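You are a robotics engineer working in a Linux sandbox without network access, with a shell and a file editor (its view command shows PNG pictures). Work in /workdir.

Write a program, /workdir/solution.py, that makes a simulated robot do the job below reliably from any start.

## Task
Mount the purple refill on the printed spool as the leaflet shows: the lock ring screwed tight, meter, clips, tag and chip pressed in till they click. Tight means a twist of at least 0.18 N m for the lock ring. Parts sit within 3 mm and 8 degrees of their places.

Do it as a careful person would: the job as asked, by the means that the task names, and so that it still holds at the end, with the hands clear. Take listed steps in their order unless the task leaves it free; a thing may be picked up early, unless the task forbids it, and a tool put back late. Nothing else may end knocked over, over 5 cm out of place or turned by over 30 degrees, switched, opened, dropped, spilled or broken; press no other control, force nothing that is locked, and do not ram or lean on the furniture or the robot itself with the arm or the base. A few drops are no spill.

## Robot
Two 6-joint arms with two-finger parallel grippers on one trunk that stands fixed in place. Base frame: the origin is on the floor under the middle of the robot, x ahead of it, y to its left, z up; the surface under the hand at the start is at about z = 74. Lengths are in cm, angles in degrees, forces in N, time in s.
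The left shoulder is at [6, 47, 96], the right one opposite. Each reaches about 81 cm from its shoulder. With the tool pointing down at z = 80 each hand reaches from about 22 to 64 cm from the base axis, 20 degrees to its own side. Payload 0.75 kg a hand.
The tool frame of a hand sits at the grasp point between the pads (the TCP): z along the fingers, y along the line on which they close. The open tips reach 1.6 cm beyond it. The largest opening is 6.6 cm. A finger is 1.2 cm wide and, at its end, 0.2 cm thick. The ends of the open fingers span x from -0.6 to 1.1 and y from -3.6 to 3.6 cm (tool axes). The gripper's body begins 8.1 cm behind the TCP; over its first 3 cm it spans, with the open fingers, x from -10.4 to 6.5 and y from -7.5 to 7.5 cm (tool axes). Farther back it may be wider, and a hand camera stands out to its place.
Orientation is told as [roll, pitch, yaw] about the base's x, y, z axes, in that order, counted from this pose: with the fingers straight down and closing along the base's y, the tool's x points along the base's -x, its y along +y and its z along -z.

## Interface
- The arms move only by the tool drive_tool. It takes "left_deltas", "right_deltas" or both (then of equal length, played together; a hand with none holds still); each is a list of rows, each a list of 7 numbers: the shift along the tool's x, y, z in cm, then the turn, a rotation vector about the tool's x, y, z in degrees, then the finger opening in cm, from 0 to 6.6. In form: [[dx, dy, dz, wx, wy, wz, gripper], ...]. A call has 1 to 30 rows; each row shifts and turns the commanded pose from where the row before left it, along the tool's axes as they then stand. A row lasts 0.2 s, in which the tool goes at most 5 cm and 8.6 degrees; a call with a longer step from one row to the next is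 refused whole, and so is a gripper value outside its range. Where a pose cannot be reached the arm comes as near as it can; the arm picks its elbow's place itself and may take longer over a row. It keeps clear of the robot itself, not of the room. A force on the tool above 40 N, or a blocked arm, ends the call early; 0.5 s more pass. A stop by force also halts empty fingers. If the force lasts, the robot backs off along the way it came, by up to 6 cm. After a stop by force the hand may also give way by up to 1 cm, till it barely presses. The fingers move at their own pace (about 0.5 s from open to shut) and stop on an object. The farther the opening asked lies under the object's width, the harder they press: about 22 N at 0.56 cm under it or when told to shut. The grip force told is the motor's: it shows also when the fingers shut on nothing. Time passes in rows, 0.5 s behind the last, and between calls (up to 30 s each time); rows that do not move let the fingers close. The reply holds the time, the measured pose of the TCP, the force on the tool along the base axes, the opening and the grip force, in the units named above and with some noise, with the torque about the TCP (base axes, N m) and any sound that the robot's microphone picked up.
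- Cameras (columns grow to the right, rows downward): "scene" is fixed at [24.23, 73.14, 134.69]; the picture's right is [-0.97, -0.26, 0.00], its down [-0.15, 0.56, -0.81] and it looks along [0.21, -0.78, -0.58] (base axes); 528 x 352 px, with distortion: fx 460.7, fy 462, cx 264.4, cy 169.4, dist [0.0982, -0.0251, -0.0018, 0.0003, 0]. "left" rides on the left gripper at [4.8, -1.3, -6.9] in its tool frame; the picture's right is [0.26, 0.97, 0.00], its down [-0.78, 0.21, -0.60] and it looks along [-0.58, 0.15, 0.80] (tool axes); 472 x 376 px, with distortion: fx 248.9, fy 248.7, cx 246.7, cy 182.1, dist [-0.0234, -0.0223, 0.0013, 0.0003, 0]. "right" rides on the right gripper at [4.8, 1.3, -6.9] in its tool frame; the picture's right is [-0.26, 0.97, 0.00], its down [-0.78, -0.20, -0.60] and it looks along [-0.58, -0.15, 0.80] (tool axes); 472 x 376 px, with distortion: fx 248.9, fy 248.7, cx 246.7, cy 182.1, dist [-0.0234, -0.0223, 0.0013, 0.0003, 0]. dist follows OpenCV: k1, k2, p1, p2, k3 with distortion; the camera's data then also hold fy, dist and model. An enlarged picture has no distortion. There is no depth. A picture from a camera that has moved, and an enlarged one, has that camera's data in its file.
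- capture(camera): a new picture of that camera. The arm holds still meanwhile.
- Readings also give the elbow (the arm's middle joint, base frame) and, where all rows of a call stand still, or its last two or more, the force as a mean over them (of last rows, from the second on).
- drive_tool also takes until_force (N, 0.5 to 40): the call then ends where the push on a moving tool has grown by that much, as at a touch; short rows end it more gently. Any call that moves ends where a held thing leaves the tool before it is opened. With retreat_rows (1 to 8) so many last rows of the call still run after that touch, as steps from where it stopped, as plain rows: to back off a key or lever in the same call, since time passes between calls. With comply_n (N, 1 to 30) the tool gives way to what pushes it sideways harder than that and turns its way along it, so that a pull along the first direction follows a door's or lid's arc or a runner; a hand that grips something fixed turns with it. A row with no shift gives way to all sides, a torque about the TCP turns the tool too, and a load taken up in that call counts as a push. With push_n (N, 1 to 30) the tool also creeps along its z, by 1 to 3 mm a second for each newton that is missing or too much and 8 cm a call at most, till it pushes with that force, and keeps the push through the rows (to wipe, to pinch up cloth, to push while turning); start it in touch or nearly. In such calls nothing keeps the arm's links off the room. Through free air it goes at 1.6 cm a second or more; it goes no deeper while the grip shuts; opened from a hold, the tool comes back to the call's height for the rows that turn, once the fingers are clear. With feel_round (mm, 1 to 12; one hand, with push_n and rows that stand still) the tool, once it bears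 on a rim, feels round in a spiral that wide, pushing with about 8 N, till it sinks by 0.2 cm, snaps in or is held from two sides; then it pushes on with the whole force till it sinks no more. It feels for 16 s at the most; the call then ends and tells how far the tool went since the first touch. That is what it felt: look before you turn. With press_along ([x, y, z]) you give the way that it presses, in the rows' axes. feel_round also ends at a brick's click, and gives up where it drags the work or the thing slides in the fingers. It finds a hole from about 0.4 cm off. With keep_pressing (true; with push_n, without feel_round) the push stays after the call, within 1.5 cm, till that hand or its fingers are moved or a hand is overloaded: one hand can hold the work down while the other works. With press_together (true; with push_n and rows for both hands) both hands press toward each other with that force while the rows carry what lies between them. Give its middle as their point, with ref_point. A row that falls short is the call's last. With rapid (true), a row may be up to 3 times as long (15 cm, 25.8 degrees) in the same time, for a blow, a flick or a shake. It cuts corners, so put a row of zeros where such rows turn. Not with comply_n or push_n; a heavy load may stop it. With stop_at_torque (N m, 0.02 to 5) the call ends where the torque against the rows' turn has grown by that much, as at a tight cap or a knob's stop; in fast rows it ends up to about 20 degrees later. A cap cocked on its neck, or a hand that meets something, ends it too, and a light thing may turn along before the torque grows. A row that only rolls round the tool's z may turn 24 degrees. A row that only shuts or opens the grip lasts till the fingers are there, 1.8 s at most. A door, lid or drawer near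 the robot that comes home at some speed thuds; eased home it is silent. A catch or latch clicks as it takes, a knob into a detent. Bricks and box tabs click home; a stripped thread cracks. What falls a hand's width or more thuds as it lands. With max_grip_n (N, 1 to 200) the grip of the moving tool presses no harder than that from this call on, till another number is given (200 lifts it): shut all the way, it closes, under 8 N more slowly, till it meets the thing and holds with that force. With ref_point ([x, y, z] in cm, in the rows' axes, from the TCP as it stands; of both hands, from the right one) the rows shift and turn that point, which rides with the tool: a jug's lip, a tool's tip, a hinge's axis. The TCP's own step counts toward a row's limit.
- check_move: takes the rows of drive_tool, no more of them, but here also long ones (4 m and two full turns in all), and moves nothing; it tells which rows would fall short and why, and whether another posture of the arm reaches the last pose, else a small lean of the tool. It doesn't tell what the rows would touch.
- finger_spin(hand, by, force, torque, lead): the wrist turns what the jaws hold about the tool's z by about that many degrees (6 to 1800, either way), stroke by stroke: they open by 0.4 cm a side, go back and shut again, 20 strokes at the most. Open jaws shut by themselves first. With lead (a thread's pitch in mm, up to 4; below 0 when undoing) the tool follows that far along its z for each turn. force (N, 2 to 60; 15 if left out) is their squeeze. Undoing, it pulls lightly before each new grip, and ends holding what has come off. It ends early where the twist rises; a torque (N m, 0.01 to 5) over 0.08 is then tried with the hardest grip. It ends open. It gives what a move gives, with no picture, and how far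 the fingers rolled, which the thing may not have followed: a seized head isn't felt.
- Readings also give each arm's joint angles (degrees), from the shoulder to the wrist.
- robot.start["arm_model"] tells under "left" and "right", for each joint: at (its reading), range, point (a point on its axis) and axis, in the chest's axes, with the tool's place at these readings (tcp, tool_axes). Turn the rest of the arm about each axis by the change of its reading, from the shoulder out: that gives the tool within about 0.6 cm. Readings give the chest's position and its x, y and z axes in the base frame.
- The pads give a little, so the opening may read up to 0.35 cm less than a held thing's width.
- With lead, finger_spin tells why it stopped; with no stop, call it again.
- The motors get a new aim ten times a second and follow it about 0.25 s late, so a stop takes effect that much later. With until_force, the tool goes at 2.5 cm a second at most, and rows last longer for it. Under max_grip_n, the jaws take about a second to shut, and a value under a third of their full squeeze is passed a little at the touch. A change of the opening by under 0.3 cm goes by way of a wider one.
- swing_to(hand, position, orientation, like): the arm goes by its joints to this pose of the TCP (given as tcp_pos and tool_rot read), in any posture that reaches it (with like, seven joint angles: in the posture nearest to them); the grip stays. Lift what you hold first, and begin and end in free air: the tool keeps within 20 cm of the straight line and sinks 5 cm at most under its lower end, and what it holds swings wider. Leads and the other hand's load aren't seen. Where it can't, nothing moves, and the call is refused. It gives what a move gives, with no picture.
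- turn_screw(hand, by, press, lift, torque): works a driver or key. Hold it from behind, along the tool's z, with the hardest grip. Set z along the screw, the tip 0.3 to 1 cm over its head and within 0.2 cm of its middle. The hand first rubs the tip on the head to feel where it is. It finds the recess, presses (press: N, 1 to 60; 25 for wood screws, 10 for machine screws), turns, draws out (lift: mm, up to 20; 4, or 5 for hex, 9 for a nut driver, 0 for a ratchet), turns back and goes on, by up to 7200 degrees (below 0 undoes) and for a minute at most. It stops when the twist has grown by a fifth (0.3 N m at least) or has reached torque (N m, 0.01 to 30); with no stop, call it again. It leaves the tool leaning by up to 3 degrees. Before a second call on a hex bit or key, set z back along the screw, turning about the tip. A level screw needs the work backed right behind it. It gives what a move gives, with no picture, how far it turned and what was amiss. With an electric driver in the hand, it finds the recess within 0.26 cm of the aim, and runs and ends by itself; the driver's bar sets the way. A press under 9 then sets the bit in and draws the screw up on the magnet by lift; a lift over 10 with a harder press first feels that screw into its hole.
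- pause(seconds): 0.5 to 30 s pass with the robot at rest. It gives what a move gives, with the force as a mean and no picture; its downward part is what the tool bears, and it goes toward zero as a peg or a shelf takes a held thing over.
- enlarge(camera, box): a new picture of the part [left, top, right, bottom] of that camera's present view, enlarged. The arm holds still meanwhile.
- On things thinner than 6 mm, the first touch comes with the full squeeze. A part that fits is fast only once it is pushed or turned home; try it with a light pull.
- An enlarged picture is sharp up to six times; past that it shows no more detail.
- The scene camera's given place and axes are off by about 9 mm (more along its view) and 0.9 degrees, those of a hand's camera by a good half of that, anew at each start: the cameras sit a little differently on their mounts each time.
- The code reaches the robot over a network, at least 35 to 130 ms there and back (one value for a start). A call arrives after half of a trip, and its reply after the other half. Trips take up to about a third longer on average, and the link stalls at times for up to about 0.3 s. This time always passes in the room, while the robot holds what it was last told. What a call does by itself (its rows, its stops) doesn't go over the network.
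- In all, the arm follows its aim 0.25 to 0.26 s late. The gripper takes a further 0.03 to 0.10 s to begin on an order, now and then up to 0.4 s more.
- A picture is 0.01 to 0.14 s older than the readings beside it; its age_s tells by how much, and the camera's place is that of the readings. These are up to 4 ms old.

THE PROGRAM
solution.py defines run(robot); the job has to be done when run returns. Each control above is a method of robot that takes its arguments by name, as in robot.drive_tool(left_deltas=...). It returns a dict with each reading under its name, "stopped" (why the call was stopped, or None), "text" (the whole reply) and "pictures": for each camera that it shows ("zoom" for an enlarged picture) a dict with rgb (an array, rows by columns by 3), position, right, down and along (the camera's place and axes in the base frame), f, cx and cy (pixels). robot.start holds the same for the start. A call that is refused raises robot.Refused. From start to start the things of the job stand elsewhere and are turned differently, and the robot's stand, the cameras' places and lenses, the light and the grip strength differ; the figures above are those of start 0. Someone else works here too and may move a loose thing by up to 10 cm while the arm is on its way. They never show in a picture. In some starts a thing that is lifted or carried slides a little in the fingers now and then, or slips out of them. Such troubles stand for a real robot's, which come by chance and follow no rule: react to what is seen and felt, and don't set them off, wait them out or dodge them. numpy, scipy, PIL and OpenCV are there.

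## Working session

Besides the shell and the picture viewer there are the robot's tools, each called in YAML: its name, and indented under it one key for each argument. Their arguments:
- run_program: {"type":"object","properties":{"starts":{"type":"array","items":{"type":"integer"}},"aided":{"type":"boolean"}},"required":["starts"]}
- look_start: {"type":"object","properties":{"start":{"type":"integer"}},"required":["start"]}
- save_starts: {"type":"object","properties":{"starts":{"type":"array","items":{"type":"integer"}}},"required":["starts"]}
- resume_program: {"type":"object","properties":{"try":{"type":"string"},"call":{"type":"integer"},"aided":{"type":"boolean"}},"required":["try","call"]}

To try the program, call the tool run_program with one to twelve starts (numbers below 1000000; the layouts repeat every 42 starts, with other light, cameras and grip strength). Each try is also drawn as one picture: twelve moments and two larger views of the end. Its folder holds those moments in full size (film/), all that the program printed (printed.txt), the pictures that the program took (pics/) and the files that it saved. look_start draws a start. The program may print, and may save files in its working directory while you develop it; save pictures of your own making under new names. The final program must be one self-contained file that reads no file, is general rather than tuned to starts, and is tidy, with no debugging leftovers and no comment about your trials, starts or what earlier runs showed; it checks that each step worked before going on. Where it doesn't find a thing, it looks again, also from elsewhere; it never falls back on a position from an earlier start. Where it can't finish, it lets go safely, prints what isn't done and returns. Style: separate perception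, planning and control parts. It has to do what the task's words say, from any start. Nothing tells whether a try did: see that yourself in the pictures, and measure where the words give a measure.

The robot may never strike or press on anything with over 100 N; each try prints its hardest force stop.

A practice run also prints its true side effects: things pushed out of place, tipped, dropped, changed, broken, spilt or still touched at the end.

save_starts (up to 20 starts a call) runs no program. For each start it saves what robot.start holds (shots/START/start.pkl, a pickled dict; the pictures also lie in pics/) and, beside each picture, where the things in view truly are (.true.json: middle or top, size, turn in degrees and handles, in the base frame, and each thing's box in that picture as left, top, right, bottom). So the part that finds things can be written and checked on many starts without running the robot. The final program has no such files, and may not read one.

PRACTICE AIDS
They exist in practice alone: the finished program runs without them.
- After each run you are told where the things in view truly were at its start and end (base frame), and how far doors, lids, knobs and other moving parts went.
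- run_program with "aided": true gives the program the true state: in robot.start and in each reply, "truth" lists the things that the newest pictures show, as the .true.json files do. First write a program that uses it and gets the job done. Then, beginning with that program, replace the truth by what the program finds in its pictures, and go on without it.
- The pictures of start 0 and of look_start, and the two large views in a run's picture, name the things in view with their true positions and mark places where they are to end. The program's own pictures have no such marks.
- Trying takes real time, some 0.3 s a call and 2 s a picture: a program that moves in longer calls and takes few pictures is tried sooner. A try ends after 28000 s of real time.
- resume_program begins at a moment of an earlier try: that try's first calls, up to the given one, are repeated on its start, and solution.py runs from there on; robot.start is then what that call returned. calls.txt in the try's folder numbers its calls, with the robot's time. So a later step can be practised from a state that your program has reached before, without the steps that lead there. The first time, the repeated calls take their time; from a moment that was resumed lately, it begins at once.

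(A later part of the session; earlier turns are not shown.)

```bash
cd /workdir; cat src/00_head.py src/10_geometry.py src/15_constants.py src/20_edges.py
```

```text
"""Mounts a filament refill on a printed spool.

The order is the leaflet's: hub, coil, flange, lock ring, desiccant pod, meter,
two clips, tag and chip. The parts are found by their colours and then placed
exactly by fitting their edges to enlarged pictures of the hand cameras. The
two spool plates first serve as targets for calibrating both arms.
"""

from dataclasses import dataclass
from typing import Callable

import cv2
import numpy as np

HANDS = ("left", "right")


# ======================================================================
# Geometry. Lengths are in cm, poses are 4 x 4 matrices, angles in degrees
# except for joint angles and rotation vectors, which are in radians.
# ======================================================================

def pose(axes=np.eye(3), origin=(0, 0, 0)):
    matrix = np.eye(4)
    matrix[:3, :3], matrix[:3, 3] = axes, origin
    return matrix


def rotation(vector):
    return cv2.Rodrigues(np.asarray(vector, float))[0]


def rotation_vector(axes):
    return cv2.Rodrigues(np.ascontiguousarray(axes[:3, :3]))[0].ravel()


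def turn(axis, angle):
    return pose(rotation(np.eye(3)["xyz".index(axis)] * np.radians(angle)))


def shift(x=0, y=0, z=0):
    return pose(origin=(x, y, z))


def upright(x, y, z, yaw=0):
    return shift(x, y, z) @ turn("z", yaw)


def inverse(matrix):
    return pose(matrix[:3, :3].T, -matrix[:3, :3].T @ matrix[:3, 3])


def from_twist(twist):
    return pose(rotation(twist[3:]), twist[:3])


def to_twist(matrix):
    return np.r_[matrix[:3, 3], rotation_vector(matrix)]


def difference(a, b):
    """Shift and rotation vector from pose b to pose a, along the base axes."""
    return np.r_[a[:3, 3] - b[:3, 3], rotation_vector(a[:3, :3] @ b[:3, :3].T)]


def displaced(matrix, step):
    return pose(rotation(step[3:]) @ matrix[:3, :3], matrix[:3, 3] + step[:3])


def apply(matrix, points):
    return np.asarray(points, float) @ matrix[:3, :3].T + matrix[:3, 3]


def orthonormal(axes):
    left, _, right = np.linalg.svd(axes)
    return left @ right


def wrap(angle, period=360):
    return (angle + period / 2) % period - period / 2


def yaw_of(matrix):
    return np.degrees(np.arctan2(matrix[1, 0] - matrix[0, 1], matrix[0, 0] + matrix[1, 1]))


def lean_of(matrix):
    return np.degrees(np.arccos(np.clip(matrix[2, 2], -1, 1)))


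def gap(a, b):
    """Distance between two poses, seen from above."""
    return np.hypot(*(a[:2, 3] - b[:2, 3]))


def tool_down(heading, tilt=0):
    """The tool pointing down, its camera looking along the heading and its fingers tilted that way."""
    return turn("z", heading) @ turn("y", 180 - tilt)


class Chain:
    """Kinematics of one arm."""

    JOINTS = [0, 1, 3, 4, 5, 6]
    WRIST = 20.0
    STIFFNESS = np.array([43, 265, 227, 10, 37, 10])
    LEVER = np.array([1, 1, 1, WRIST, WRIST, WRIST])

    def __init__(self, start, hand):
        model = start["arm_model"][hand]
        chest = pose(orthonormal(np.transpose(start["chest axes"])), start["chest position"])
        self.rest = np.radians(model["at"])[self.JOINTS]
        self.limits = np.radians(model["range"])[self.JOINTS].T
        self.points = apply(chest, model["point"])[self.JOINTS]
        axes = np.array(model["axis"])[self.JOINTS] @ chest[:3, :3].T
        self.axes = axes / np.linalg.norm(axes, axis=1)[:, None]
        self.rest_tool = chest @ pose(orthonormal(np.transpose(model["tool_axes"])), model["tcp"])
        self.shoulder = self.points[1]

    def forward(self, joints, with_jacobian=False):
        frame, points, axes = np.eye(4), [], []
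        for axis, point, angle in zip(self.axes, self.points, joints - self.rest):
            points.append(apply(frame, point))
            axes.append(frame[:3, :3] @ axis)
            turned = rotation(axis * angle)
            frame = frame @ pose(turned, point - turned @ point)
        tool = frame @ self.rest_tool
        if not with_jacobian:
            return tool
        return tool, np.c_[np.cross(axes, tool[:3, 3] - np.array(points)), axes].T

    def solve(self, tool, seed):
        """The joint angles near the seed that give this tool pose, whether within their limits or not."""
        joints = np.array(seed, float)
        for _ in range(30):
            now, jacobian = self.forward(joints, True)
            error, jacobian = difference(tool, now) * self.LEVER, jacobian * self.LEVER[:, None]
            if np.abs(error).max() < 1e-3:
                break
            step = np.linalg.solve(jacobian.T @ jacobian + 0.05 * np.eye(6), jacobian.T @ error)
            joints += step * min(1, 0.4 / np.abs(step).max())
        return joints

    def path(self, first, last, count, start=None, end=None):
        """Tool poses along a straight line between two postures, turning as the joints do."""
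        path = np.array([self.forward(joints) for joints in np.linspace(first, last, count + 1)])
        start, end = path[0] if start is None else start, path[-1] if end is None else end
        path[:, :3, 3] = np.linspace(start[:3, 3], end[:3, 3], count + 1)
        return path

    def give(self, joints, force):
        """How far the soft joints give under this force on the tool (N along the base axes)."""
        return self.forward(joints, True)[1][:3].T @ force / 100 / self.STIFFNESS

    def to_wrist(self, tool):
        return apply(tool, [0, 0, -self.WRIST]) - self.shoulder

    def posture(self, tool):
        """The joint angles of the elbow-up posture for a tool that points roughly down."""
        side, wrist = np.sign(self.axes[0, 2]), self.to_wrist(tool)
        waist = side * np.arctan2(wrist[1], wrist[0])
        heading = np.arctan2(-tool[0, 1], tool[1, 1])
        joints = self.solve(tool, [waist, 0.5, 1.3, 0, 1.3, waist - side * heading])
        joints[5] = wrap(joints[5], 2 * np.pi)
        return joints


# ======================================================================
# The hand and the parts, measured in their own frames. A part's origin is
# the middle of its foot; the spool's x axis points through key and slot.
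# ======================================================================

WIDE_OPEN = 6.6
TIP = np.array([0.2, 0.0, 1.6])
FINGER_FACES = np.array([[0, -1, 0, 0.03], [0, 0, 1, 1.66], [1, 0, 0.25, 1.17], [-1, 0, 0.36, 0.95], [0, 1, 0.45, 0.95]])
EDGE_STRENGTH = 3.0

PLATE_RADIUS, PLATE_HEIGHT = 6.97, 0.35
HUB_HEIGHT, SHOULDER_HEIGHT = 7.1, 4.6

FULL_SPAN = 60.58
TABLE, TRUNK_FRONT = 74.0, 14.0
NEAREST_LEAFLET, LEAFLET_SLOPE = 57.0, 0.36


# ======================================================================
# Perception: pictures, and fitting a part's edges to them.
# An edge is an array of rows (point, tangent) in the part's frame; its
# colour channel is brighter on the left of the tangent.
# ======================================================================

def pale(rgb):
    return rgb.min(-1)


def green(rgb):
    return rgb[..., 1] - (rgb[..., 0] + rgb[..., 2]) / 2


def not_green(rgb):
    return -green(rgb)


def warm(rgb):
    return rgb[..., 0] - rgb[..., 2]


def violet(rgb):
    return rgb[..., 2] - rgb[..., 1]


def dark(rgb):
    return -rgb[..., 1]


def black(rgb):
    return dark(rgb) + not_green(rgb)


class Picture:
    """An undistorted picture from a hand's camera, which the arm's calibration places."""

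    def __init__(self, data, arm):
        self.rgb = data["rgb"].astype(np.float32)
        self.focal, self.centre = data["f"], np.array([data["cx"], data["cy"]])
        self.size = np.array(self.rgb.shape[1::-1])
        self.arm, self.joints, self.opening = arm, arm.joints, arm.opening
        self.fingers, self.in_the_way, self.channels = (-1, 1), [], {}

    @property
    def camera(self):
        return self.arm.true_tool(self.joints) @ self.arm.mount

    def channel(self, colour):
        if colour not in self.channels:
            self.channels[colour] = cv2.GaussianBlur(colour(self.rgb), (0, 0), 0.8)
        return self.channels[colour]

    def pixels(self, points):
        """Where points given in the camera's frame show."""
        return points[..., :2] / np.maximum(points[..., 2:], 0.1) * self.focal + self.centre

    def project(self, points):
        return self.pixels(apply(inverse(self.camera), points))

    def ground(self, pixels, height):
        """Where the rays through these pixels meet a level plane."""
        camera, flat = self.camera, (np.asarray(pixels, float) - self.centre) / self.focal
        rays = np.concatenate([flat, np.ones_like(flat[..., :1])], -1) @ camera[:3, :3].T
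        return camera[:3, 3] + rays * (height - camera[2, 3]) / np.minimum(rays[..., 2:], -1e-3)

    def holds(self, pixels, margin=3):
        return ((pixels >= margin) & (pixels < self.size - margin)).all(-1)

    def hides(self, points):
        """Which points, given in the camera's frame, lie behind the fingers or a thing in the way."""
        hidden = np.zeros(len(points), bool)
        for side in self.fingers:
            frame = shift(y=-side * self.opening / 2) @ self.arm.mount
            hidden |= behind_faces(frame[:3, 3], apply(frame, points), FINGER_FACES * [1, side, 1, 1])
        for frame, body in self.in_the_way:
            hidden |= behind_body(frame[:3, 3], apply(frame, points), body, 0.06)
        return hidden

    def behind(self, things):
        """This picture, with these things taken to hide what lies behind them."""
        self.in_the_way = [(inverse(thing.place) @ self.camera, thing.part.body) for thing in things]
        return self


def camera_pose(data):
    return pose(orthonormal(np.transpose([data["right"], data["down"], data["along"]])), data["position"])


def behind_faces(eye, points, faces):
    """Which lines of sight pass through the convex body whose faces are rows (normal, offset)."""
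    at_eye, at_points = faces[:, :3] @ eye - faces[:, 3], points @ faces[:, :3].T - faces[:, 3]
    share = at_eye / (at_eye - at_points + 1e-9)
    enters = np.where(at_points < at_eye, share, 0).max(1)
    leaves = np.where(at_points > at_eye, share, 1).min(1)
    return np.maximum(enters, 0) < np.minimum(leaves, 1)


def behind_body(eye, points, body, margin):
    """Which lines of sight pass through a body made of tubes (inner radius, outer radius, foot, top)."""
    hidden, sight = np.zeros(len(points), bool), eye - points
    nearest = -(points[:, :2] * sight[:, :2]).sum(1) / ((sight[:, :2] ** 2).sum(1) + 1e-9)
    for inner, outer, foot, top in body:
        enters, leaves = np.sort(np.clip(([[foot - margin], [top + margin]] - points[:, 2]) / sight[:, 2], 0, 1), 0)
        radii = [np.hypot(*(points + share[:, None] * sight)[:, :2].T)
                 for share in (enters, leaves, np.clip(nearest, enters, leaves))]
        hidden |= (leaves > enters) & (radii[2] < outer + margin) & (np.maximum(*radii[:2]) > inner - margin)
    return hidden


def line(start, end, count=8):
    start, end = np.array(start, float), np.array(end, float)
    share = np.linspace(0.12, 0.88, count)[:, None]
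    return np.c_[start + share * (end - start), np.tile((end - start) / np.linalg.norm(end - start), (count, 1))]


def arc(radius, z, start=0, end=360, count=60):
    angle = np.radians(start + (np.arange(count) + 0.5) * (end - start) / count)
    cos, sin, level = np.cos(angle), np.sin(angle), np.zeros(count)
    return np.c_[radius * cos, radius * sin, level + z, -sin, cos, level]


def rectangle(half_x, half_y, z, count=8):
    corners = [(half_x * i, half_y * j, z) for i, j in ((-1, -1), (1, -1), (1, 1), (-1, 1))]
    return np.concatenate([line(corners[k - 1], corners[k], count) for k in range(4)])


def flipped(edge):
    return edge * [1, 1, 1, -1, -1, -1]


def placed(frame, edge):
    return np.c_[apply(frame, edge[:, :3]), edge[:, 3:] @ frame[:3, :3].T]


def facing(edge, eye):
    """Where the wall under a level edge faces the eye."""
    return (eye[0] - edge[:, 0]) * edge[:, 4] - (eye[1] - edge[:, 1]) * edge[:, 3] > 0


def edges_in_view(picture, shape, seen):
    """For a shape at the pose `seen` in the camera's frame: channel, points, pixels and normals of its edges."""
    eye = inverse(seen)[:3, 3]
    for colour, edge in shape.edges(eye):
        points = apply(seen, edge[:, :3])
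        pixels = picture.pixels(points)
        along = picture.pixels(points + 0.01 * edge[:, 3:] @ seen[:3, :3].T) - pixels
        normals = np.c_[along[:, 1], -along[:, 0]] / (np.linalg.norm(along, axis=1)[:, None] + 1e-12)
        keep = picture.holds(pixels) & ~picture.hides(points) & ~behind_body(eye, edge[:, :3], shape.body, -0.08)
        if keep.any():
            yield colour, edge[keep, :3], pixels[keep], normals[keep]


def find_edges(image, pixels, normals, reach):
    """How far along each normal the image steps up most, and by how much."""
    offsets = np.arange(-reach - 1.5, reach + 1.51, 0.5)
    profile = 0
    for side in (-2, 0, 2):
        grid = pixels[:, None] + offsets[:, None] * normals[:, None] + side * normals[:, None, ::-1] * [1, -1]
        profile = profile + cv2.remap(image, grid.astype(np.float32), None, cv2.INTER_LINEAR,
                                      borderMode=cv2.BORDER_REPLICATE) / 3
    slope, offsets = profile[:, 2:] - profile[:, :-2], offsets[1:-1]
    best = np.argmax((slope * np.exp(-0.5 * (offsets / reach) ** 2))[:, 1:-1], 1) + 1
    before, peak, after = (slope[np.arange(len(best)), best + k] for k in (-1, 0, 1))
    fine = 0.25 * np.clip((before - after) / (before - 2 * peak + after - 1e-9), -1, 1)
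    return offsets[best] + fine, np.where((peak >= before) & (peak >= after), peak, 0)


@dataclass
class Fit:
    place: np.ndarray
    support: float           # the share of the edges in view that the picture bears out
    coverage: float          # the share of the edges that are in view


def coverage(picture, shape, place):
    seen = inverse(picture.camera) @ place
    total = sum(len(edge) for _, edge in shape.edges(inverse(seen)[:3, 3]))
    return sum(len(points) for _, points, _, _ in edges_in_view(picture, shape, seen)) / total


def refine(picture, shape, guess, spread, reaches=(0.3, 0.15, 0.08, 0.05, 0.05)):
    """Fit a shape's pose to its edges, looking as far as `reaches` for each.

    `spread` is the doubt about the guess: cm along and degrees about the shape's axes.
    """
    stiffness = 1 / np.r_[spread[:3], np.radians(spread[3:])] ** 2
    camera, estimate, support = inverse(picture.camera), guess, 0.0
    for reach in reaches:
        rows, misses, scales, total = [], [], [], 0
        seen = camera @ estimate
        for colour, points, pixels, normals in edges_in_view(picture, shape, seen):
            inside = apply(seen, points)
            span = max(2.0, reach * picture.focal / inside[:, 2].mean())
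            miss, strength = find_edges(picture.channel(colour), pixels, normals, span)
            pull = np.c_[normals, -(normals * inside[:, :2]).sum(1) / inside[:, 2]] @ seen[:3, :3]
            pull *= picture.focal / inside[:, 2:]
            found = strength > EDGE_STRENGTH
            rows.append(np.c_[pull, np.cross(points, pull)][found])
            misses.append(miss[found])
            scales.append(np.full(found.sum(), max(0.5, span / 5)))
            total += len(points)
        if total < 8:
            return Fit(guess, 0.0, 0.0)
        rows, misses, scales = map(np.concatenate, (rows, misses, scales))
        drift, step = to_twist(inverse(guess) @ estimate), np.zeros(6)
        for _ in range(6):
            weights = 0.1 / (scales ** 2 + (misses - rows @ step) ** 2)
            step = np.linalg.solve(rows.T * weights @ rows + np.diag(stiffness),
                                   rows.T * weights @ misses - stiffness * drift)
        estimate = estimate @ from_twist(step)
        support = (np.abs(misses - rows @ step) < 2.5 * scales).sum() / total
    return Fit(estimate, support, coverage(picture, shape, estimate))


def search(picture, shape, guess, reach, turns=(np.eye(4),), scales=(1,)):
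    """Of these turns and distances, the pose within `reach` across the view whose edges lie best on the picture's."""
    camera = picture.camera
    start = inverse(camera) @ guess
    cell = max(2.0, reach * picture.focal / start[2, 3] / 22)
    half = int(reach * picture.focal / start[2, 3] / cell) + 1
    windows, best, most = {}, guess, 0.0
    for turned in turns:
        for scale in scales:
            seen = pose(start[:3, :3], start[:3, 3] * scale) @ turned
            score = np.zeros((2 * half + 1, 2 * half + 1))
            for colour, _, pixels, normals in edges_in_view(picture, shape, seen):
                if colour not in windows:
                    windows[colour] = slope_windows(picture.channel(colour), cell, half)
                column, row = np.round((pixels + 0.5) / cell - 0.5).astype(int).T
                score += np.einsum("ncij,nc->ij", windows[colour][row, column], normals.astype(np.float32))
            if score.max() > most:
                row, column = np.unravel_index(score.argmax(), score.shape)
                seen[:2, 3] += np.array([column - half, row - half]) * cell * seen[2, 3] / picture.focal
                best, most = camera @ seen, score.max()
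    return best


def slope_windows(image, cell, half):
    """For each cell of the shrunk image, the directions of the slope in the cells around it."""
    small = cv2.resize(cv2.GaussianBlur(image, (0, 0), 0.7 * cell), None, fx=1 / cell, fy=1 / cell,
                       interpolation=cv2.INTER_AREA)
    slopes = np.dstack(np.gradient(small)[::-1])
    slopes /= np.sqrt((slopes ** 2).sum(2, keepdims=True) + (1.5 * EDGE_STRENGTH) ** 2)
    slopes = np.pad(slopes, ((half, half + 1), (half, half + 1), (0, 0)))
    return np.lib.stride_tricks.sliding_window_view(slopes, (2 * half + 1, 2 * half + 1), (0, 1))
```

```bash
cd /workdir; cat src/25_models.py src/27_finding.py src/30_calibration.py
```

```text
# ======================================================================
# Perception: the parts' shapes.
# ======================================================================

@dataclass(frozen=True, eq=False)
class Grip:
    """Where the fingertips take a part: at these headings, this far above its foot and beside its axis."""
    headings: tuple
    width: float
    height: float
    offset: float = 0.0
    steepest: float = 55


@dataclass(frozen=True, eq=False)
class Mark:
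    """Seen from above at this height, one circle is richer in a colour than another, by this contrast at least."""
    colour: Callable
    height: float
    rich: float
    poor: float
    contrast: float


@dataclass(frozen=True, eq=False)
class Part:
    name: str
    edges: Callable          # the eye's place -> [(colour channel, edge)]
    body: tuple = ()         # tubes: (inner radius, outer radius, foot, top)
    symmetry: int = 360      # the turn after which it looks the same; 0 if it is round
    mark: Mark = None
    grips: tuple = ()

    @property
    def radius(self):
        return max(tube[1] for tube in self.body)

    @property
    def height(self):
        return max(tube[3] for tube in self.body)


def plate_edges():
    z, edges = PLATE_HEIGHT, [arc(PLATE_RADIUS, PLATE_HEIGHT, count=90)]
    for start, end in ((-22, 22), (38, 72), (108, 142), (158, 202), (218, 245), (295, 322)):
        edges += [flipped(arc(5.57, z, start, end, 8)), arc(3.39, z, start + 5, end - 5, 5)]
    for angle, half in ((30, 0.6), (90, 1.1), (150, 0.6), (210, 0.6), (270, 1.8), (330, 0.6)):
        sides = np.r_[line([3.45, -half, z], [5.2, -half, z]), line([5.2, half, z], [3.45, half, z])]
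        edges.append(placed(turn("z", angle), sides))
    return np.concatenate(edges)


def neck_edges():
    z = HUB_HEIGHT
    slot = np.r_[line([1.88, 0.54, z], [2.12, 0.54, z], 5), line([2.12, -0.54, z], [1.88, -0.54, z], 5)]
    return np.r_[arc(2.17, z, 17, 343, 44), flipped(arc(1.99, z, 18, 342, 44)), slot]


def lobed_edge(z, count=96):
    edge = arc(1, z, count=count)
    angle = 12 * np.arctan2(edge[:, 1], edge[:, 0])[:, None]
    outward, along = edge[:, :3] * [1, 1, 0], edge[:, 3:]
    return np.c_[outward * (2.88 + 0.082 * np.cos(angle)) + [0, 0, z], along - 0.34 * np.sin(angle) * outward]


def fixed_edges(*edges):
    return lambda eye: edges


def block_edges(top_colour, side_colour, half_x, half_y, top, foot=0.0):
    upper, lower = rectangle(half_x, half_y, top, 12), rectangle(half_x, half_y, foot)
    return lambda eye: [(top_colour, upper), (side_colour, lower[facing(lower, eye)])]


def meter_edges(eye):
    rim = arc(2.23, 1.64, count=80)
    return [(pale, rectangle(1.3, 0.7, 1.73, 14)), (black, rim[~facing(rim, eye)])]


def fingertips(opening):
    """The inner edges of both fingertips, about the middle between them."""
    y = opening / 2
    edge = np.r_[line([-1.2, -y - 0.19, -2], [-0.5, -y, 0], 20), line([-0.5, -y, 0], [0.5, -y, 0], 20)]
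    return Part("fingers", fixed_edges((dark, np.r_[edge, flipped(edge * [1, -1, 1, 1, -1, 1])])))


ANY_WAY, ALONG, ACROSS = tuple(range(0, 360, 15)), (0, 180), (90, 270)
PLATE_MARK = Mark(pale, PLATE_HEIGHT, 6.3, 7.7, 0.2)

HUB = Part("hub", fixed_edges((pale, np.r_[plate_edges(), neck_edges()])),
           ((0, PLATE_RADIUS, 0, PLATE_HEIGHT), (1.9, 2.53, 0, SHOULDER_HEIGHT), (2.0, 2.2, 0, HUB_HEIGHT)),
           360, PLATE_MARK, (Grip(tuple(h for h in ANY_WAY if abs(wrap(h - 90, 180)) > 35), 4.45, 5.4),))
COIL = Part("coil", fixed_edges((violet, arc(5.79, 4.13, count=90)),
                                (warm, np.r_[arc(3.0, 4.13), flipped(arc(2.69, 4.13))])),
            ((2.7, 5.8, 0, 4.2),), 0, Mark(violet, 4.13, 4.3, 2.0, 0.45),
            (Grip(ANY_WAY, 3.1, 3.2, 4.25, 33), Grip(ANY_WAY, 3.1, 3.2, -4.25, 33)))
FLANGE = Part("flange", fixed_edges((pale, np.r_[plate_edges(), arc(2.87, 1.09, 15, 345),
                                                 flipped(arc(2.345, 1.09, 15, 345))])),
              ((2.35, PLATE_RADIUS, 0, PLATE_HEIGHT), (2.35, 2.87, 0, 1.15)),
              360, PLATE_MARK, (Grip(tuple(h for h in ANY_WAY if abs(wrap(h, 180)) > 35), 5.75, 0.5),))
RING = Part("lock ring", fixed_edges((warm, np.r_[lobed_edge(1.17), flipped(arc(2.31, 1.12))])),
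            ((2.3, 2.85, 0, 1.2),), 30, Mark(warm, 1.15, 2.6, 1.0, 0.4), (Grip(ANY_WAY[::2], 5.9, 0.4),))
POD = Part("pod", fixed_edges((pale, np.r_[arc(1.85, 5.57), arc(1.85, 0.1)])),
           ((0, 1.85, 0, 5.7),), 0, Mark(pale, 5.6, 1.2, 2.5, 0.35), (Grip(ANY_WAY, 3.7, 4.6),))
METER = Part("meter", meter_edges, ((0, 2.25, 0, 1.7),), 180, Mark(pale, 1.7, 0.45, 1.85, 0.4),
             (Grip(ANY_WAY, 4.5, 1.15),))
CLIP = Part("clip", block_edges(green, green, 0.595, 0.99, 1.27), ((0, 1.1, 0, 1.3),), 180,
            Mark(green, 1.2, 0.45, 2.0, 0.21), (Grip(ALONG, 2.0, 0.5), Grip(ACROSS, 1.2, 0.5)))
TAG = Part("tag", block_edges(pale, not_green, 1.3, 0.7, 1.2), ((0, 1.4, 0, 1.2),), 180,
           Mark(pale, 1.2, 0.45, 2.0, 0.45), (Grip(ALONG, 1.4, 0.6), Grip(ACROSS, 2.6, 0.6)))
CHIP = Part("chip", block_edges(violet, violet, 0.7, 0.7, 1.2, 0.06), ((0, 0.9, 0, 1.2),), 90,
            Mark(violet, 1.2, 0.35, 2.0, 0.35), (Grip(ALONG + ACROSS, 1.4, 0.6),))
LOOK_ALIKE = {HUB: FLANGE, FLANGE: HUB, METER: TAG, TAG: METER}


@dataclass(frozen=True, eq=False)
class Seat:
    """Where a part belongs on another. It meets that one `entry` over the seat and is let go `end` over it."""
    part: Part
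    base: Part
    origin: tuple
    entry: float
    end: float = 0.0
    clicks: bool = False

    def poses(self):
        return [upright(*self.origin, yaw) for yaw in range(0, 360, self.part.symmetry or 15)]


SEATS = (
    Seat(COIL, HUB, (0, 0, PLATE_HEIGHT), 6.75, 3.8),
    Seat(FLANGE, HUB, (0, 0, SHOULDER_HEIGHT), 2.5, -0.1),
    Seat(RING, HUB, (0, 0, 5.85), 1.25, 0.7),
    Seat(POD, HUB, (0, 0, 0.4), 6.7, 2.4),
    Seat(METER, FLANGE, (0, 0, 1.65), 0.85, clicks=True),
    Seat(CLIP, FLANGE, (6.29, 0, 0.39), 0.53, clicks=True),
    Seat(CLIP, FLANGE, (-6.29, 0, 0.39), 0.53, clicks=True),
    Seat(TAG, FLANGE, (0, -4.57, 0.42), 0.4, clicks=True),
    Seat(CHIP, FLANGE, (0, 4.59, 0.42), 0.4, clicks=True),
)


@dataclass(eq=False)
class Thing:
    """A part where it was last seen, and how far over the table its foot is."""
    part: Part
    place: np.ndarray = None
    level: float = 0.0

    @property
    def middle(self):
        return apply(self.place, [0, 0, self.part.height / 2])


# ======================================================================
# Perception: finding the parts and the mat.
# ======================================================================

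CELL = 0.25
GRID = np.dstack(np.meshgrid(np.arange(14, 78, CELL), np.arange(-42, 64, CELL), indexing="ij"))


def from_above(picture, height):
    """The picture's logarithmic colours laid out on the grid at this height, and which cells it shows."""
    points = apply(inverse(picture.camera), np.dstack([GRID, np.full(GRID.shape[:2], height)]))
    pixels = picture.pixels(points)
    colours = np.log(cv2.GaussianBlur(picture.rgb, (0, 0), 0.8) + 10)
    laid = cv2.remap(colours, pixels.astype(np.float32), None, cv2.INTER_LINEAR, borderMode=cv2.BORDER_REPLICATE)
    return cv2.GaussianBlur(laid, (0, 0), 0.8), picture.holds(pixels)


def on_circle(image, radius):
    """For each cell, the values on a circle round it, sorted."""
    steps = np.round(arc(radius / CELL, 0, count=12)[:, :2]).astype(int)
    return np.sort([np.roll(image, step, (0, 1)) for step in steps], 0)


def spots_of(picture, mark, foot):
    """The points that show this mark on a part with its foot at this height, the clearest first."""
    laid, shown = from_above(picture, foot + mark.height)
    image = mark.colour(laid)
    contrast = np.where(shown, on_circle(image, mark.rich)[3] - on_circle(image, mark.poor)[10], 0)
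    peaks = (contrast > mark.contrast) & (contrast == cv2.dilate(contrast, np.ones((13, 13))))
    points = np.c_[GRID[peaks], np.full(peaks.sum(), foot + mark.height)][np.argsort(-contrast[peaks])]
    return points[~picture.hides(apply(inverse(picture.camera), points))]


def mat_in(picture, table):
    """The cells in which the picture shows the green of the mat."""
    laid, shown = from_above(picture, table)
    return shown & (laid[..., 1] - np.maximum(laid[..., 0], laid[..., 2]) > 0.15)


def whole_mat(cells):
    """The convex patch round the largest piece of these cells."""
    cells = cv2.morphologyEx(cells.astype(np.uint8), cv2.MORPH_OPEN, np.ones((3, 3)))
    outlines = cv2.findContours(cells, cv2.RETR_EXTERNAL, cv2.CHAIN_APPROX_SIMPLE)[0]
    return cv2.fillConvexPoly(np.zeros_like(cells), cv2.convexHull(max(outlines, key=cv2.contourArea)), 1)


def doubt(part, across, height, lean, yaw):
    """How far a fit may move a part from its guess; a round part keeps its yaw."""
    return [across, across, height, lean, lean, yaw if part.symmetry else 0.01]


def yaw_turns(part, swing, step=5):
    swing = min(swing, part.symmetry / 2) // step * step
    return [turn("z", yaw) for yaw in np.arange(-swing, swing + 1, step)]


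def stood_up(picture, part, place, foot):
    """The upright pose with its foot at this height that shows in the picture where this one does."""
    top = picture.ground(picture.project(apply(place, [0, 0, part.mark.height])), foot + part.mark.height)
    return upright(*top[:2], foot, yaw_of(place))


def find_upright(picture, part, guess, foot, reach, swing):
    """Fit a part that stands at a known height, within this distance and yaw of the guess."""
    place = upright(*guess[:2, 3], foot, yaw_of(guess))
    scales = (0.92, 0.96, 1, 1.04, 1.08) if reach > 2 else (1,)
    place = stood_up(picture, part, search(picture, part, place, reach, yaw_turns(part, swing), scales), foot)
    place = stood_up(picture, part, search(picture, part, place, 0.3, yaw_turns(part, 4, 2)), foot)
    return refine(picture, part, place, doubt(part, 0.5, 0.2, 0.5, 5))


def find_free(picture, part, guess, reach, swing):
    """Fit a part whose height and lean are in doubt as well."""
    place = search(picture, part, guess, reach, yaw_turns(part, swing))
    place = search(picture, part, place, reach, yaw_turns(part, 6, 3), np.arange(0.88, 1.13, 0.03))
    return refine(picture, part, place, doubt(part, 1, 1, 5, 5))


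# ======================================================================
# Perception: calibrating joints and hand cameras from what the cameras see.
# ======================================================================

def fit_mount(arm, picture):
    """Where the camera sits on the hand, from a picture of the fingertips, and how well that fits."""
    picture.fingers, shape = (), fingertips(picture.opening)
    tips = search(picture, shape, arm.tool @ shift(*TIP), 1.2, scales=np.arange(0.84, 1.17, 0.02))
    fit = refine(picture, shape, tips, [0.3, 0.3, 0.3, 0.3, 0.3, 0.6], (0.15, 0.08, 0.04, 0.03, 0.03))
    return shift(*TIP) @ inverse(fit.place) @ picture.camera, fit.support


class Calibration:
    """Joint offsets and camera mounts under which all sightings of the level plates agree."""

    ARM_SPREAD = np.r_[np.radians([1, 1, 1, 2.5, 2.5, 2.5]), [0.08] * 3, [0.6] * 3, np.radians([0.5] * 3)]
    SIGHTING_SPREAD = np.r_[0.04, 0.04, 0.04, np.radians([0.2, 0.2, 0.12])]
    MOUNT_SPREAD = np.r_[0.01, 0.01, 0.02, np.radians([0.5, 0.5, 0.2])]

    def __init__(self, arms):
        self.arms, self.table = arms, TABLE
        self.sightings, self.mounts, self.landmarks = [], [], {}

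    def add_mount(self, arm, mount):
        self.mounts.append((arm, mount))

    def add_sighting(self, picture, landmark, place):
        self.sightings.append((picture.arm, picture.joints, landmark, inverse(picture.camera) @ place))
        self.landmarks.setdefault(landmark, np.r_[place[:2, 3], yaw_of(place)])

    def place_of(self, landmark):
        x, y, yaw = self.landmarks[landmark]
        return upright(x, y, self.table, yaw)

    def error_of(self, sighting):
        arm, joints, landmark, seen = sighting
        return difference(arm.true_tool(joints) @ arm.mount @ seen, self.place_of(landmark)) / self.SIGHTING_SPREAD

    def is_sound(self, arm):
        """Whether this arm has sightings enough, and nearly all of them agree."""
        agree = [np.abs(self.error_of(sighting)).max() < 6 for sighting in self.sightings if sighting[0] is arm]
        return sum(agree) >= max(5, 0.75 * len(agree)) and any(owner is arm for owner, _ in self.mounts)

    def solve(self):
        values = np.concatenate([arm.corrections for arm in self.arms] + [[self.table], *self.landmarks.values()])
        for tolerance in (np.inf, np.inf, 6, 4, 3):
            misfit = self._misfit(values)
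            slopes = np.transpose([self._misfit(values + 1e-4 * unit) - misfit for unit in np.eye(len(values))]) / 1e-4
            weights = 1 / np.sqrt(1 + (misfit / tolerance) ** 2)
            values = values - np.linalg.lstsq(slopes * weights[:, None], misfit * weights, rcond=None)[0]
        self._misfit(values)

    def _misfit(self, values):
        misfit = []
        for arm in self.arms:
            arm.correct(values[:15])
            misfit.append(values[:15] / self.ARM_SPREAD)
            values = values[15:]
        self.table = values[0]
        self.landmarks = dict(zip(self.landmarks, values[1:].reshape(-1, 3)))
        misfit.append([(self.table - TABLE) / 0.1])
        for arm, mount in self.mounts:
            misfit.append(to_twist(shift(*-TIP) @ arm.mount @ inverse(mount) @ shift(*TIP)) / self.MOUNT_SPREAD)
        return np.concatenate(misfit + [self.error_of(sighting) for sighting in self.sightings])
```

```bash
cd /workdir; cat src/40_planning.py src/50_arm.py
```

```text
# ======================================================================
# Planning: where the spool is put together, which hand takes a part how,
# from where it looks, and on what way it goes.
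# ======================================================================

def hand_points(opening, camera):
    """Points on the outside of the hand, in the tool's frame: (fingers, body and camera)."""
    fingers = [[x, side * (opening / 2 + y), TIP[2] - back]
               for back in (0, 0.8, 1.6, 2.5, 3.5, 5, 7) for side in (-1, 1)
               for x, y in ((-0.3 - 0.35 * back, 0.1 * back), (0.7 + 0.23 * back, 0.15 + 0.36 * back),
                            (-0.3 - 0.1 * back, 0.15 + 0.36 * back), (0.7 + 0.23 * back, 0))]
    body = [[x, y, -8.1] for x in np.linspace(-10.4, 6.5, 7) for y in np.linspace(-7.5, 7.5, 6)]
    body += [[x, y, z] for x in (-10.4, 6.5) for y in (-7.5, 0, 7.5) for z in (-11, -16)]
    lens = apply(camera, [[x, y, z] for x in (-2, 0, 2) for y in (-2, 2) for z in (0, -2.3)])
    return np.array(fingers), np.r_[body, lens]


def moved_points(poses, points):
    return np.einsum("nij,mj->nmi", poses[:, :3, :3], points) + poses[:, None, :3, 3]


def strain(arm, tools):
    """How awkward these tool poses are for the arm: 0 for easy, infinite for out of reach."""
    wrist = tools[:, :3, 3] - Chain.WRIST * tools[:, :3, 2] - arm.chain.shoulder
    span = np.linalg.norm(wrist, axis=1)
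    azimuth = np.arctan2(wrist[:, 1], wrist[:, 0])
    slope = np.arcsin(wrist[:, 2] / span) - np.arccos(np.clip(span / FULL_SPAN, 0, 1))
    forearm = np.c_[np.cos(slope) * np.cos(azimuth), np.cos(slope) * np.sin(azimuth), np.sin(slope)]
    hinge = np.cross(forearm, tools[:, :3, 2])
    hinge /= np.linalg.norm(hinge, axis=1)[:, None]
    bend = np.degrees(np.arccos((forearm * tools[:, :3, 2]).sum(1)))
    roll = np.degrees(np.arccos(np.clip((hinge * tools[:, :3, 1]).sum(1), -1, 1)))
    level = hinge[:, 1] * np.cos(azimuth) - hinge[:, 0] * np.sin(azimuth)
    possible = (span < FULL_SPAN - 1.6) & (span > 22) & (bend > 14) & (bend < 116) & (roll < 160) & (level > 0.2)
    cost = (np.maximum(span - 52, 0) / 4) ** 2 + (roll / 150) ** 4 + (np.maximum(32 - bend, 0) / 8) ** 2
    return np.where(possible, cost, np.inf)


def drawn_in(arm, tool):
    """The tool pose, drawn level toward the shoulder if the arm is too short for it."""
    wrist = arm.chain.to_wrist(tool)
    share = np.sqrt((FULL_SPAN - 1.5) ** 2 - wrist[2] ** 2) / np.hypot(*wrist[:2])
    return shift(*wrist[:2] * min(share - 1, 0)) @ tool


def outward(arm, point):
    """The heading from the shoulder to a point."""
    return np.degrees(np.arctan2(*(point - arm.chain.shoulder)[1::-1]))


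class Layout:
    """What is known of the table: the parts, the spool made of them, the mat, and the leaflet behind it."""

    def __init__(self):
        self.table = TABLE
        self.hub = Thing(HUB)
        self.spool, self.loose = [self.hub], [Thing(seat.part) for seat in SEATS]
        self.site, self.shunned = None, []
        self.spots, self.room = np.zeros((0, 2)), np.zeros(0)
        self.far_edge = [0], [NEAREST_LEAFLET]

    @property
    def things(self):
        return [thing for thing in self.spool + self.loose if thing.place is not None]

    def mounted(self, *parts):
        """The last of these parts that went on the spool."""
        return [thing for thing in self.spool if thing.part in parts][-1]

    def move(self, thing, place):
        """Note a thing's place; all that is on the spool moves with its large parts."""
        if thing in self.spool[:3] and thing.place is not None:
            change = place @ inverse(thing.place)
            for other in self.spool:
                other.place = change @ other.place
        thing.place = place

    def set_mat(self, cells):
        mat = whole_mat(cells)
        room = cv2.distanceTransform(mat, cv2.DIST_L2, 5)[::4, ::4] * CELL
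        self.spots, self.room = GRID[::4, ::4][room > 0], room[room > 0]
        columns = np.flatnonzero(mat.any(0))[16:-16]
        self.far_edge = GRID[0, columns, 1], (GRID[..., 0] * mat).max(0)[columns]

    def clearance(self, points, without=()):
        """The distance from each point to the nearest part, the leaflet or the robot's trunk."""
        x, y, z = np.moveaxis(points, -1, 0)
        distance = np.minimum(x - TRUNK_FRONT, np.interp(y, *self.far_edge) + LEAFLET_SLOPE * (z - self.table) - x)
        for thing in self.things:
            if thing not in without:
                local = apply(inverse(thing.place), points)
                radius = np.hypot(local[..., 0], local[..., 1])
                for _, outer, foot, top in thing.part.body:
                    beyond = np.maximum(local[..., 2] - top, foot - local[..., 2])
                    distance = np.minimum(distance, np.maximum(radius - outer, beyond))
        return distance

    def crowding(self, arm, tools, opening, held=None):
        """How near the hand comes to things at these poses: 0 for well clear, infinite for touching."""
        fingers, body = (moved_points(tools, points) for points in hand_points(opening, arm.mount))
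        room = np.minimum(self.clearance(body).min(1), body[..., 2].min(1) - self.table) - 0.5
        room = np.minimum(room, 4 * self.clearance(fingers, [held]).min(1))
        cost = np.where(room > 0.2, (np.maximum(2 - room, 0)) ** 2, np.inf)
        for owner, tool, penalty in self.shunned:
            if owner is arm:
                cost[np.abs((tools - tool) * [5, 5, 5, 1]).max((1, 2)) < 1] += penalty
        return cost

    def free_spots(self, thing):
        """Spots on the mat where this thing can be set down, and how much room there is to spare."""
        room = self.room + 1
        for other in self.things:
            if other is not thing:
                room = np.minimum(room, np.hypot(*(self.spots - other.place[:2, 3]).T) - other.part.radius)
        if thing is not self.hub and self.site is not None:
            room = np.minimum(room, np.hypot(*(self.spots - self.site).T) - PLATE_RADIUS - 1.5)
        spare = room - thing.part.radius
        return self.spots[spare > 1.2], spare[spare > 1.2]

    def in_the_way(self, site):
        return [thing for thing in self.loose
                if np.hypot(*(thing.place[:2, 3] - site)) < PLATE_RADIUS + thing.part.radius + 1.5]


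def choose_site(layout, arms):
    """Where the spool is best put together: in easy reach, with little to clear away or to pass from hand to hand."""
    sites = np.r_[[layout.hub.place[:2, 3]], layout.spots[layout.room > PLATE_RADIUS + 0.3]]
    reaches = np.array([np.hypot(*(sites - arm.chain.shoulder[:2]).T) for arm in arms])
    cost = (np.maximum(reaches.min(0) - 46, 0) / 5) ** 2 + 100 * (reaches.min(0) > 55)
    cost += (np.maximum(37 - sites[:, 0], 0) / 2) ** 2 + 2 * (np.arange(len(sites)) > 0)
    cost += np.maximum(sites[:, 0] + 10 - np.interp(sites[:, 1], *layout.far_edge), 0) ** 2
    for thing in layout.loose:
        radius = thing.part.radius
        apart = np.hypot(*(sites - thing.place[:2, 3]).T) - PLATE_RADIUS - radius
        cost += np.where(apart < 1.5, 1.5 + 0.2 * radius ** 2, 0.3 * np.maximum(3.5 - apart, 0))
        takers = np.array([np.hypot(*(thing.middle - arm.chain.shoulder)[:2]) < 63 for arm in arms])
        cost += ~((reaches < 60) & takers[:, None]).any(0) * (0.5 + 0.2 * radius)
    return sites[cost.argmin()]


def opening_for(grip):
    return min(grip.width + 1.3, WIDE_OPEN)


def grasp_pose(part, grip, heading, tilt):
    """The tool's pose in the part's frame; a tilted finger keeps its lower corner at the grip's height."""
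    forward = min(part.height - grip.height, 1.2) / 2 * np.tan(np.radians(tilt))
    tips = shift(forward, grip.offset, grip.height + 0.5 * abs(np.sin(np.radians(tilt))))
    return turn("z", heading) @ tips @ tool_down(0, tilt) @ shift(*-TIP)


@dataclass
class Transfer:
    """One hand's way of taking a thing and bringing it to a place."""
    arm: "Arm"
    grip: Grip
    grasp: np.ndarray
    goal: np.ndarray
    final: bool = True


class Planner:
    """Weighs all grasps of one thing, for both hands."""

    TILTS = (0, 10, -10, 18, -18, 26, -26, 33, -33, 40, 47, 54)
    RELAY_COST = 5.0

    def __init__(self, layout, arms, thing):
        self.layout, self.arms, self.thing = layout, arms, thing
        choices = [(grip, heading, tilt) for grip in thing.part.grips for heading in grip.headings
                   for tilt in self.TILTS if abs(tilt) <= grip.steepest]
        self.grips = [grip for grip, _, _ in choices]
        self.tilts = np.array([tilt for _, _, tilt in choices])
        self.slant = (self.tilts / 18) ** 2 + 0.3 * (self.tilts < 0)
        self.grasps = np.array([grasp_pose(thing.part, *choice) for choice in choices])
        self.picking = {arm: self.cost(arm, thing.place) + self.slant for arm in arms}

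    def reaching(self, arm, place, rise=4):
        tools = place @ self.grasps
        return np.maximum(strain(arm, tools), 0.5 * strain(arm, shift(z=rise) @ tools))

    def cost(self, arm, place, rise=4):
        cost = self.reaching(arm, place, rise)
        for grip in self.thing.part.grips:
            chosen = np.isfinite(cost) & [other is grip for other in self.grips]
            if chosen.any():
                cost[chosen] += self.layout.crowding(arm, place @ self.grasps[chosen], opening_for(grip), self.thing)
        return cost

    def plan(self, goals, rise, steepest):
        """The next transfer toward one of the goals: straight there, or to a spot where it is taken anew."""
        best, least, onward = None, np.inf, {}
        for arm in self.arms:
            costs = np.array([self.cost(arm, goal, rise) for goal in goals])
            onward[arm] = np.where(np.abs(self.tilts) <= steepest, costs.min(0) + self.slant, np.inf)
            total = self.picking[arm] + onward[arm]
            k = total.argmin()
            if total[k] < least:
                best, least = Transfer(arm, self.grips[k], self.grasps[k], goals[costs[:, k].argmin()]), total[k]
        if least > self.RELAY_COST:
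            relay, cost = self.relay(onward)
            if cost + self.RELAY_COST < least:
                return relay
        return best

    def relay(self, onward):
        """The best transfer to a free spot from which the hands go on at these costs, and the cost of it all."""
        spots, spare = self.layout.free_spots(self.thing)
        symmetry = self.thing.part.symmetry
        places = [(upright(*spot, self.layout.table, yaw), np.maximum(3 - room, 0))
                  for spot, room in zip(spots, spare) if not (spot % (2 if len(spots) < 600 else 3)).any()
                  for yaw in range(0, symmetry or 1, 90 if symmetry > 180 else 30)]

        def both_legs(place, narrow, weigh):
            costs = {arm: weigh(arm, place) for arm in self.arms}
            arm = min(self.arms, key=lambda arm: (self.picking[arm] + costs[arm]).min())
            first = self.picking[arm] + costs[arm]
            second = min((onward[other] + costs[other] + self.slant).min() for other in self.arms)
            k = first.argmin()
            cost = first[k] + second + narrow + gap(place, self.thing.place) / 30
            return Transfer(arm, self.grips[k], self.grasps[k], place, False), cost

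        places.sort(key=lambda entry: both_legs(*entry, self.reaching)[1])
        options = [both_legs(*entry, self.cost) for entry in places[:60]]
        return min([(None, np.inf)] + options, key=lambda option: option[1])


def view_of(layout, arm, tool, thing):
    """The share of a thing's edges that the hand's camera would see from this tool pose."""
    picture = Picture(arm.lens, arm)
    picture.joints = arm.joints_for(tool)
    return coverage(picture.behind([other for other in layout.things if other is not thing]), thing.part, thing.place)


def choose_view(layout, arm, thing, heading=None):
    """A tool pose from which the camera sees a thing well, looking along about this heading; None if there is none."""
    ahead = outward(arm, thing.middle)
    heading = ahead if heading is None else heading
    options = [(side, tilt, extra) for side in (heading, heading + 45, heading - 45, ahead)
               for tilt in (0, 10, 20, 30, 40) for extra in (0, 4, 9)]
    tools = np.array([arm.viewpoint(thing.middle, 15 + thing.part.radius + extra, tool_down(side, tilt))
                      for side, tilt, extra in options])
    cost = strain(arm, tools) + layout.crowding(arm, shift(z=-1.5) @ tools, arm.grip)
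    cost += [abs(wrap(side - heading)) / 90 + (tilt / 20) ** 2 + extra / 9 for side, tilt, extra in options]
    for k in np.argsort(cost)[:20]:
        cost[k] -= 100 + 6 * view_of(layout, arm, tools[k], thing) if np.isfinite(cost[k]) else 0
    return tools[cost.argmin()] if np.isfinite(cost.min()) else None


def choose_peek(layout, arm, hover, held, base):
    """A tool pose beside the hovering one from which the camera sees the base past the held thing."""
    hold, place = inverse(arm.tool) @ held.place, held.place
    tools = np.array([shift(*step[:2]) @ hover for step in np.r_[arc(5, 0, count=8), arc(9, 0, count=12)]])
    cost = strain(arm, tools) / 20 + layout.crowding(arm, tools, arm.opening, held)
    for k in np.flatnonzero(np.isfinite(cost)):
        held.place = tools[k] @ hold
        cost[k] += gap(tools[k], arm.tool) / 200 - view_of(layout, arm, tools[k], base)
    held.place = place
    return tools[cost.argmin()] if np.isfinite(cost.min()) else hover


def way(layout, arm, goal, held=None):
    """Tool poses that lead to the goal with hand and load clear of things. A load is kept as low as can be."""
    start, count = arm.tool, 24
    points = np.concatenate(hand_points(max(arm.opening, arm.grip), arm.mount))
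    lowest = min(start[2, 3], goal[2, 3])
    if held:
        radius = held.part.radius
        foot = np.concatenate([arc(share * radius, 0, count=16)[:, :3] for share in (0.1, 0.6, 1)])
        points = np.r_[points, apply(inverse(start) @ held.place, foot)]
    elif gap(start, goal) > 8:
        lowest = max(lowest, layout.table + HUB_HEIGHT + 4)
    line, levels = arm.between(start, goal, count), lowest + np.arange(16)
    paths = np.array([[drawn_in(arm, shift(z=level - tool[2, 3]) @ tool) for tool in line] for level in levels])
    swept = moved_points(paths.reshape(-1, 4, 4), points)
    room = np.minimum(layout.clearance(swept, [held]).min(1), swept[..., 2].min(1) - layout.table)
    needed = np.minimum(room, 1.4).reshape(len(levels), -1).round(1).argmax(0)
    level = needed.max()
    if not held:
        return [drawn_in(arm, shift(z=max(levels[level] - end[2, 3], 0)) @ end) for end in (start, goal)] + [goal]
    splits = [(needed[:k + 1].max(), k, needed[k:].max()) for k in range(count + 1)]
    first, k, second = min(splits, key=lambda split: split[0] * split[1] + split[2] * (count - split[1]))
    if abs(first - second) < 3:
        return [paths[level, 0], paths[level, -1], goal]
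    return [paths[first, 0], paths[first, k], paths[second, k], paths[second, -1], goal]


def choose_rest(layout, arm, held):
    """The nearest free place where the hand can set down what it holds; None if there is none."""
    spots, _ = layout.free_spots(held)
    places = np.array([upright(*spot, layout.table, yaw_of(held.place)) for spot in spots]).reshape(-1, 4, 4)
    tools = places @ inverse(held.place) @ arm.tool
    cost = strain(arm, tools) + layout.crowding(arm, tools, WIDE_OPEN, held)
    cost += np.hypot(*(spots - held.place[:2, 3]).T) / 5
    return places[cost.argmin()] if np.isfinite(cost).any() else None


# ======================================================================
# Control: one arm with its hand and camera.
# ======================================================================

def to_rows(path):
    """The steps along a path of tool poses, as the robot takes them."""
    return np.array([to_twist(inverse(a) @ b) for a, b in zip(path, path[1:])]) * np.r_[1, 1, 1, [180 / np.pi] * 3]


class Arm:
    """Drives the true tool pose, which is the read one with the calibration's corrections."""

    DEAD_BAND = np.radians([0.12, 0.55, 0.3, 0, 0, 0])
    NOTICEABLE = np.radians([0.04, 0.12, 0.15, 0.1, 0.1, 0.1])

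    def __init__(self, robot, hand):
        self.robot, self.hand = robot, hand
        self.chain = Chain(robot.start, hand)
        self.lens = robot.start["pictures"][hand]
        self.told_mount = inverse(self.chain.rest_tool) @ camera_pose(self.lens)
        self.correct(np.zeros(15))
        self.joints, self.aim, self.lag = self.chain.rest.copy(), self.chain.rest.copy(), np.zeros(6)
        self.grip, self.clicks = WIDE_OPEN, 0
        self.read(robot.start)

    def correct(self, corrections):
        """Take on joint offsets (6), a shift of the fingers (3) and a twist of the camera's mount (6)."""
        self.corrections = np.array(corrections)
        self.offsets, self.finger_shift = corrections[:6], shift(*corrections[6:9])
        self.mount = self.told_mount @ from_twist(corrections[9:])

    def true_tool(self, joints):
        return self.chain.forward(joints + self.offsets) @ self.finger_shift

    def joints_for(self, tool):
        return self.chain.posture(tool @ inverse(self.finger_shift)) - self.offsets

    @property
    def tool(self):
        return self.true_tool(self.joints)

    def read(self, reply):
        roll, pitch, yaw = reply[f"{self.hand}_tool_rot"]
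        told = upright(*reply[f"{self.hand}_tcp_pos"], yaw) @ turn("y", pitch) @ turn("x", roll) @ turn("y", 180)
        self.joints = self.chain.solve(told, np.radians(reply[f"{self.hand}_joint angles"])[Chain.JOINTS])
        self.opening = reply[f"{self.hand}_opening"]
        self.twist = reply[f"{self.hand}_torque"][2]
        self.squeeze = reply[f"{self.hand}_gripper_force"]

    def call(self, control, **arguments):
        """Use one of the robot's controls, and listen for a click."""
        reply = getattr(self.robot, control)(**arguments)
        self.clicks += "snap" in str(reply.get("heard"))
        return reply

    def deltas(self, rows):
        return {f"{self.hand}_deltas": [[*map(float, row), float(self.grip)] for row in rows]}

    def drive(self, rows, **options):
        """Play rows of six numbers with the present grip; returns why they were stopped, if they were."""
        for first in range(0, len(rows), 30):
            reply = self.call("drive_tool", **self.deltas(rows[first:first + 30]), **options)
            self.read(reply)
            if reply["stopped"]:
                return reply["stopped"]
        return None

    def can_reach(self, tool):
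        """Whether the robot finds that it can take this tool pose without meeting itself."""
        rows = self.rows(self.aim, self.joints_for(tool), 4.0)
        rows = to_rows(self.chain.path(self.aim, self.joints_for(tool), min(len(rows), 30)))
        return f"row {len(rows)}:" not in self.call("check_move", **self.deltas(rows))["text"]

    def rows(self, first, last, pace):
        """Rows that lead the commanded pose from one joint aim to another."""
        steps = to_rows(self.chain.path(first, last, 8)).reshape(8, 2, 3)
        shifts, turns = np.linalg.norm(steps, axis=2).max(0) * 8
        return to_rows(self.chain.path(first, last, int(max(shifts / pace, turns / min(7.5, 2.5 * pace + 1))) + 1))

    def between(self, start, end, count):
        return self.chain.path(self.joints_for(start), self.joints_for(end), count, start, end)

    def move(self, goal, pace=4.0, eager=1.0):
        """One move toward the goal. It first takes up this share of the slack that friction leaves in the joints."""
        change = self.joints_for(goal) - self.joints
        slack = np.clip(np.abs(change) / self.NOTICEABLE, 0, 1) * (np.sign(change) * self.DEAD_BAND - self.lag)
        taut = self.aim + eager * slack
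        return self.steer([taut, taut + change] if eager else [taut + change], pace)

    def steer(self, aims, pace=4.0):
        """Lead the command through these joint aims, keeping track of what friction holds back."""
        before, rows = self.joints, [self.rows(a, b, pace) for a, b in zip([self.aim, *aims], aims)]
        stopped = self.drive(np.concatenate(rows))
        moved = self.joints - before
        lag = np.clip(self.lag + aims[-1] - self.aim - moved, -self.DEAD_BAND, self.DEAD_BAND)
        self.lag = np.where(np.abs(moved) > np.radians(0.15), np.sign(moved) * self.DEAD_BAND, lag)
        self.aim = self.joints + self.lag if stopped else aims[-1]
        return stopped

    def feel_round(self, width, push):
        """Let the robot feel downward for a hole."""
        down = [float(value) for value in -self.tool[2, :3]]
        stopped = self.drive(np.zeros((2, 6)), push_n=push, feel_round=width, press_along=down)
        self.aim, self.lag = self.joints, np.zeros(6)
        return stopped

    def trim(self, point, step):
        """Shift a point near the fingers sideways and turn it (x, y, yaw) by the wrist, whose joints hardly stick."""
        tool, jacobian = self.chain.forward(self.joints + self.offsets, True)
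        sideways = (jacobian[:3] + np.cross(jacobian[3:].T, point - tool[:3, 3]).T)[:2]
        effect, scale = np.r_[sideways, jacobian[5:]][:, 3:], np.array([1, 1, 10])
        turns = np.linalg.lstsq(np.r_[effect * scale[:, None], np.eye(3)], np.r_[step * scale, 0, 0, 0], rcond=None)[0]
        return self.steer([self.aim + np.r_[0, 0, 0, turns]], 0.5)

    def lean(self, force, rest, pace=0.3):
        """Press straight down with this force, by aiming past the resting aim as far as the joints give."""
        give = self.chain.give(self.joints, [0, 0, -force])
        return self.steer([rest + give], pace)

    def set_grip(self, opening):
        self.grip = opening
        self.drive([np.zeros(6)])

    def photograph(self, point=None, radius=None):
        """An enlarged picture of the ball of this radius around a point, or else of the whole view."""
        height, width = self.lens["rgb"].shape[:2]
        half = middle = np.array([width, height]) / 2
        if point is not None:
            x, y, depth = apply(inverse(self.tool @ self.mount), point)
            slant = 1 + (x * x + y * y) / depth ** 2
            half = half * np.clip(self.lens["f"] * radius * slant / depth / half[1], 1 / 6, 1)
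            middle = np.array([x, y]) / depth * self.lens["f"] + [self.lens["cx"], self.lens["cy"]]
            middle = np.clip(middle, half, np.array([width, height]) - half)
        box = [float(value) for value in np.r_[middle - half, middle + half]]
        return Picture(self.call("enlarge", camera=self.hand, box=box)["pictures"]["zoom"], self)

    def sight(self, rise=17):
        """The camera's frame on the hand, turned so that its z axis passes above the fingers."""
        return self.mount @ turn("x", rise)

    def viewpoint(self, point, distance, axes):
        """The tool pose with these axes that has the point in sight at this distance."""
        return pose(axes[:3, :3], point - axes[:3, :3] @ apply(self.sight(), [0, 0, distance]))

    def aimed(self, tool, point):
        """The tool pose turned on the spot, as little as needed, to have the point in sight."""
        for _ in range(6):
            sight = tool @ self.sight()
            way = point - sight[:3, 3]
            tool = displaced(tool, np.r_[0, 0, 0, np.cross(sight[:3, 2], way / np.linalg.norm(way))])
        return tool
```

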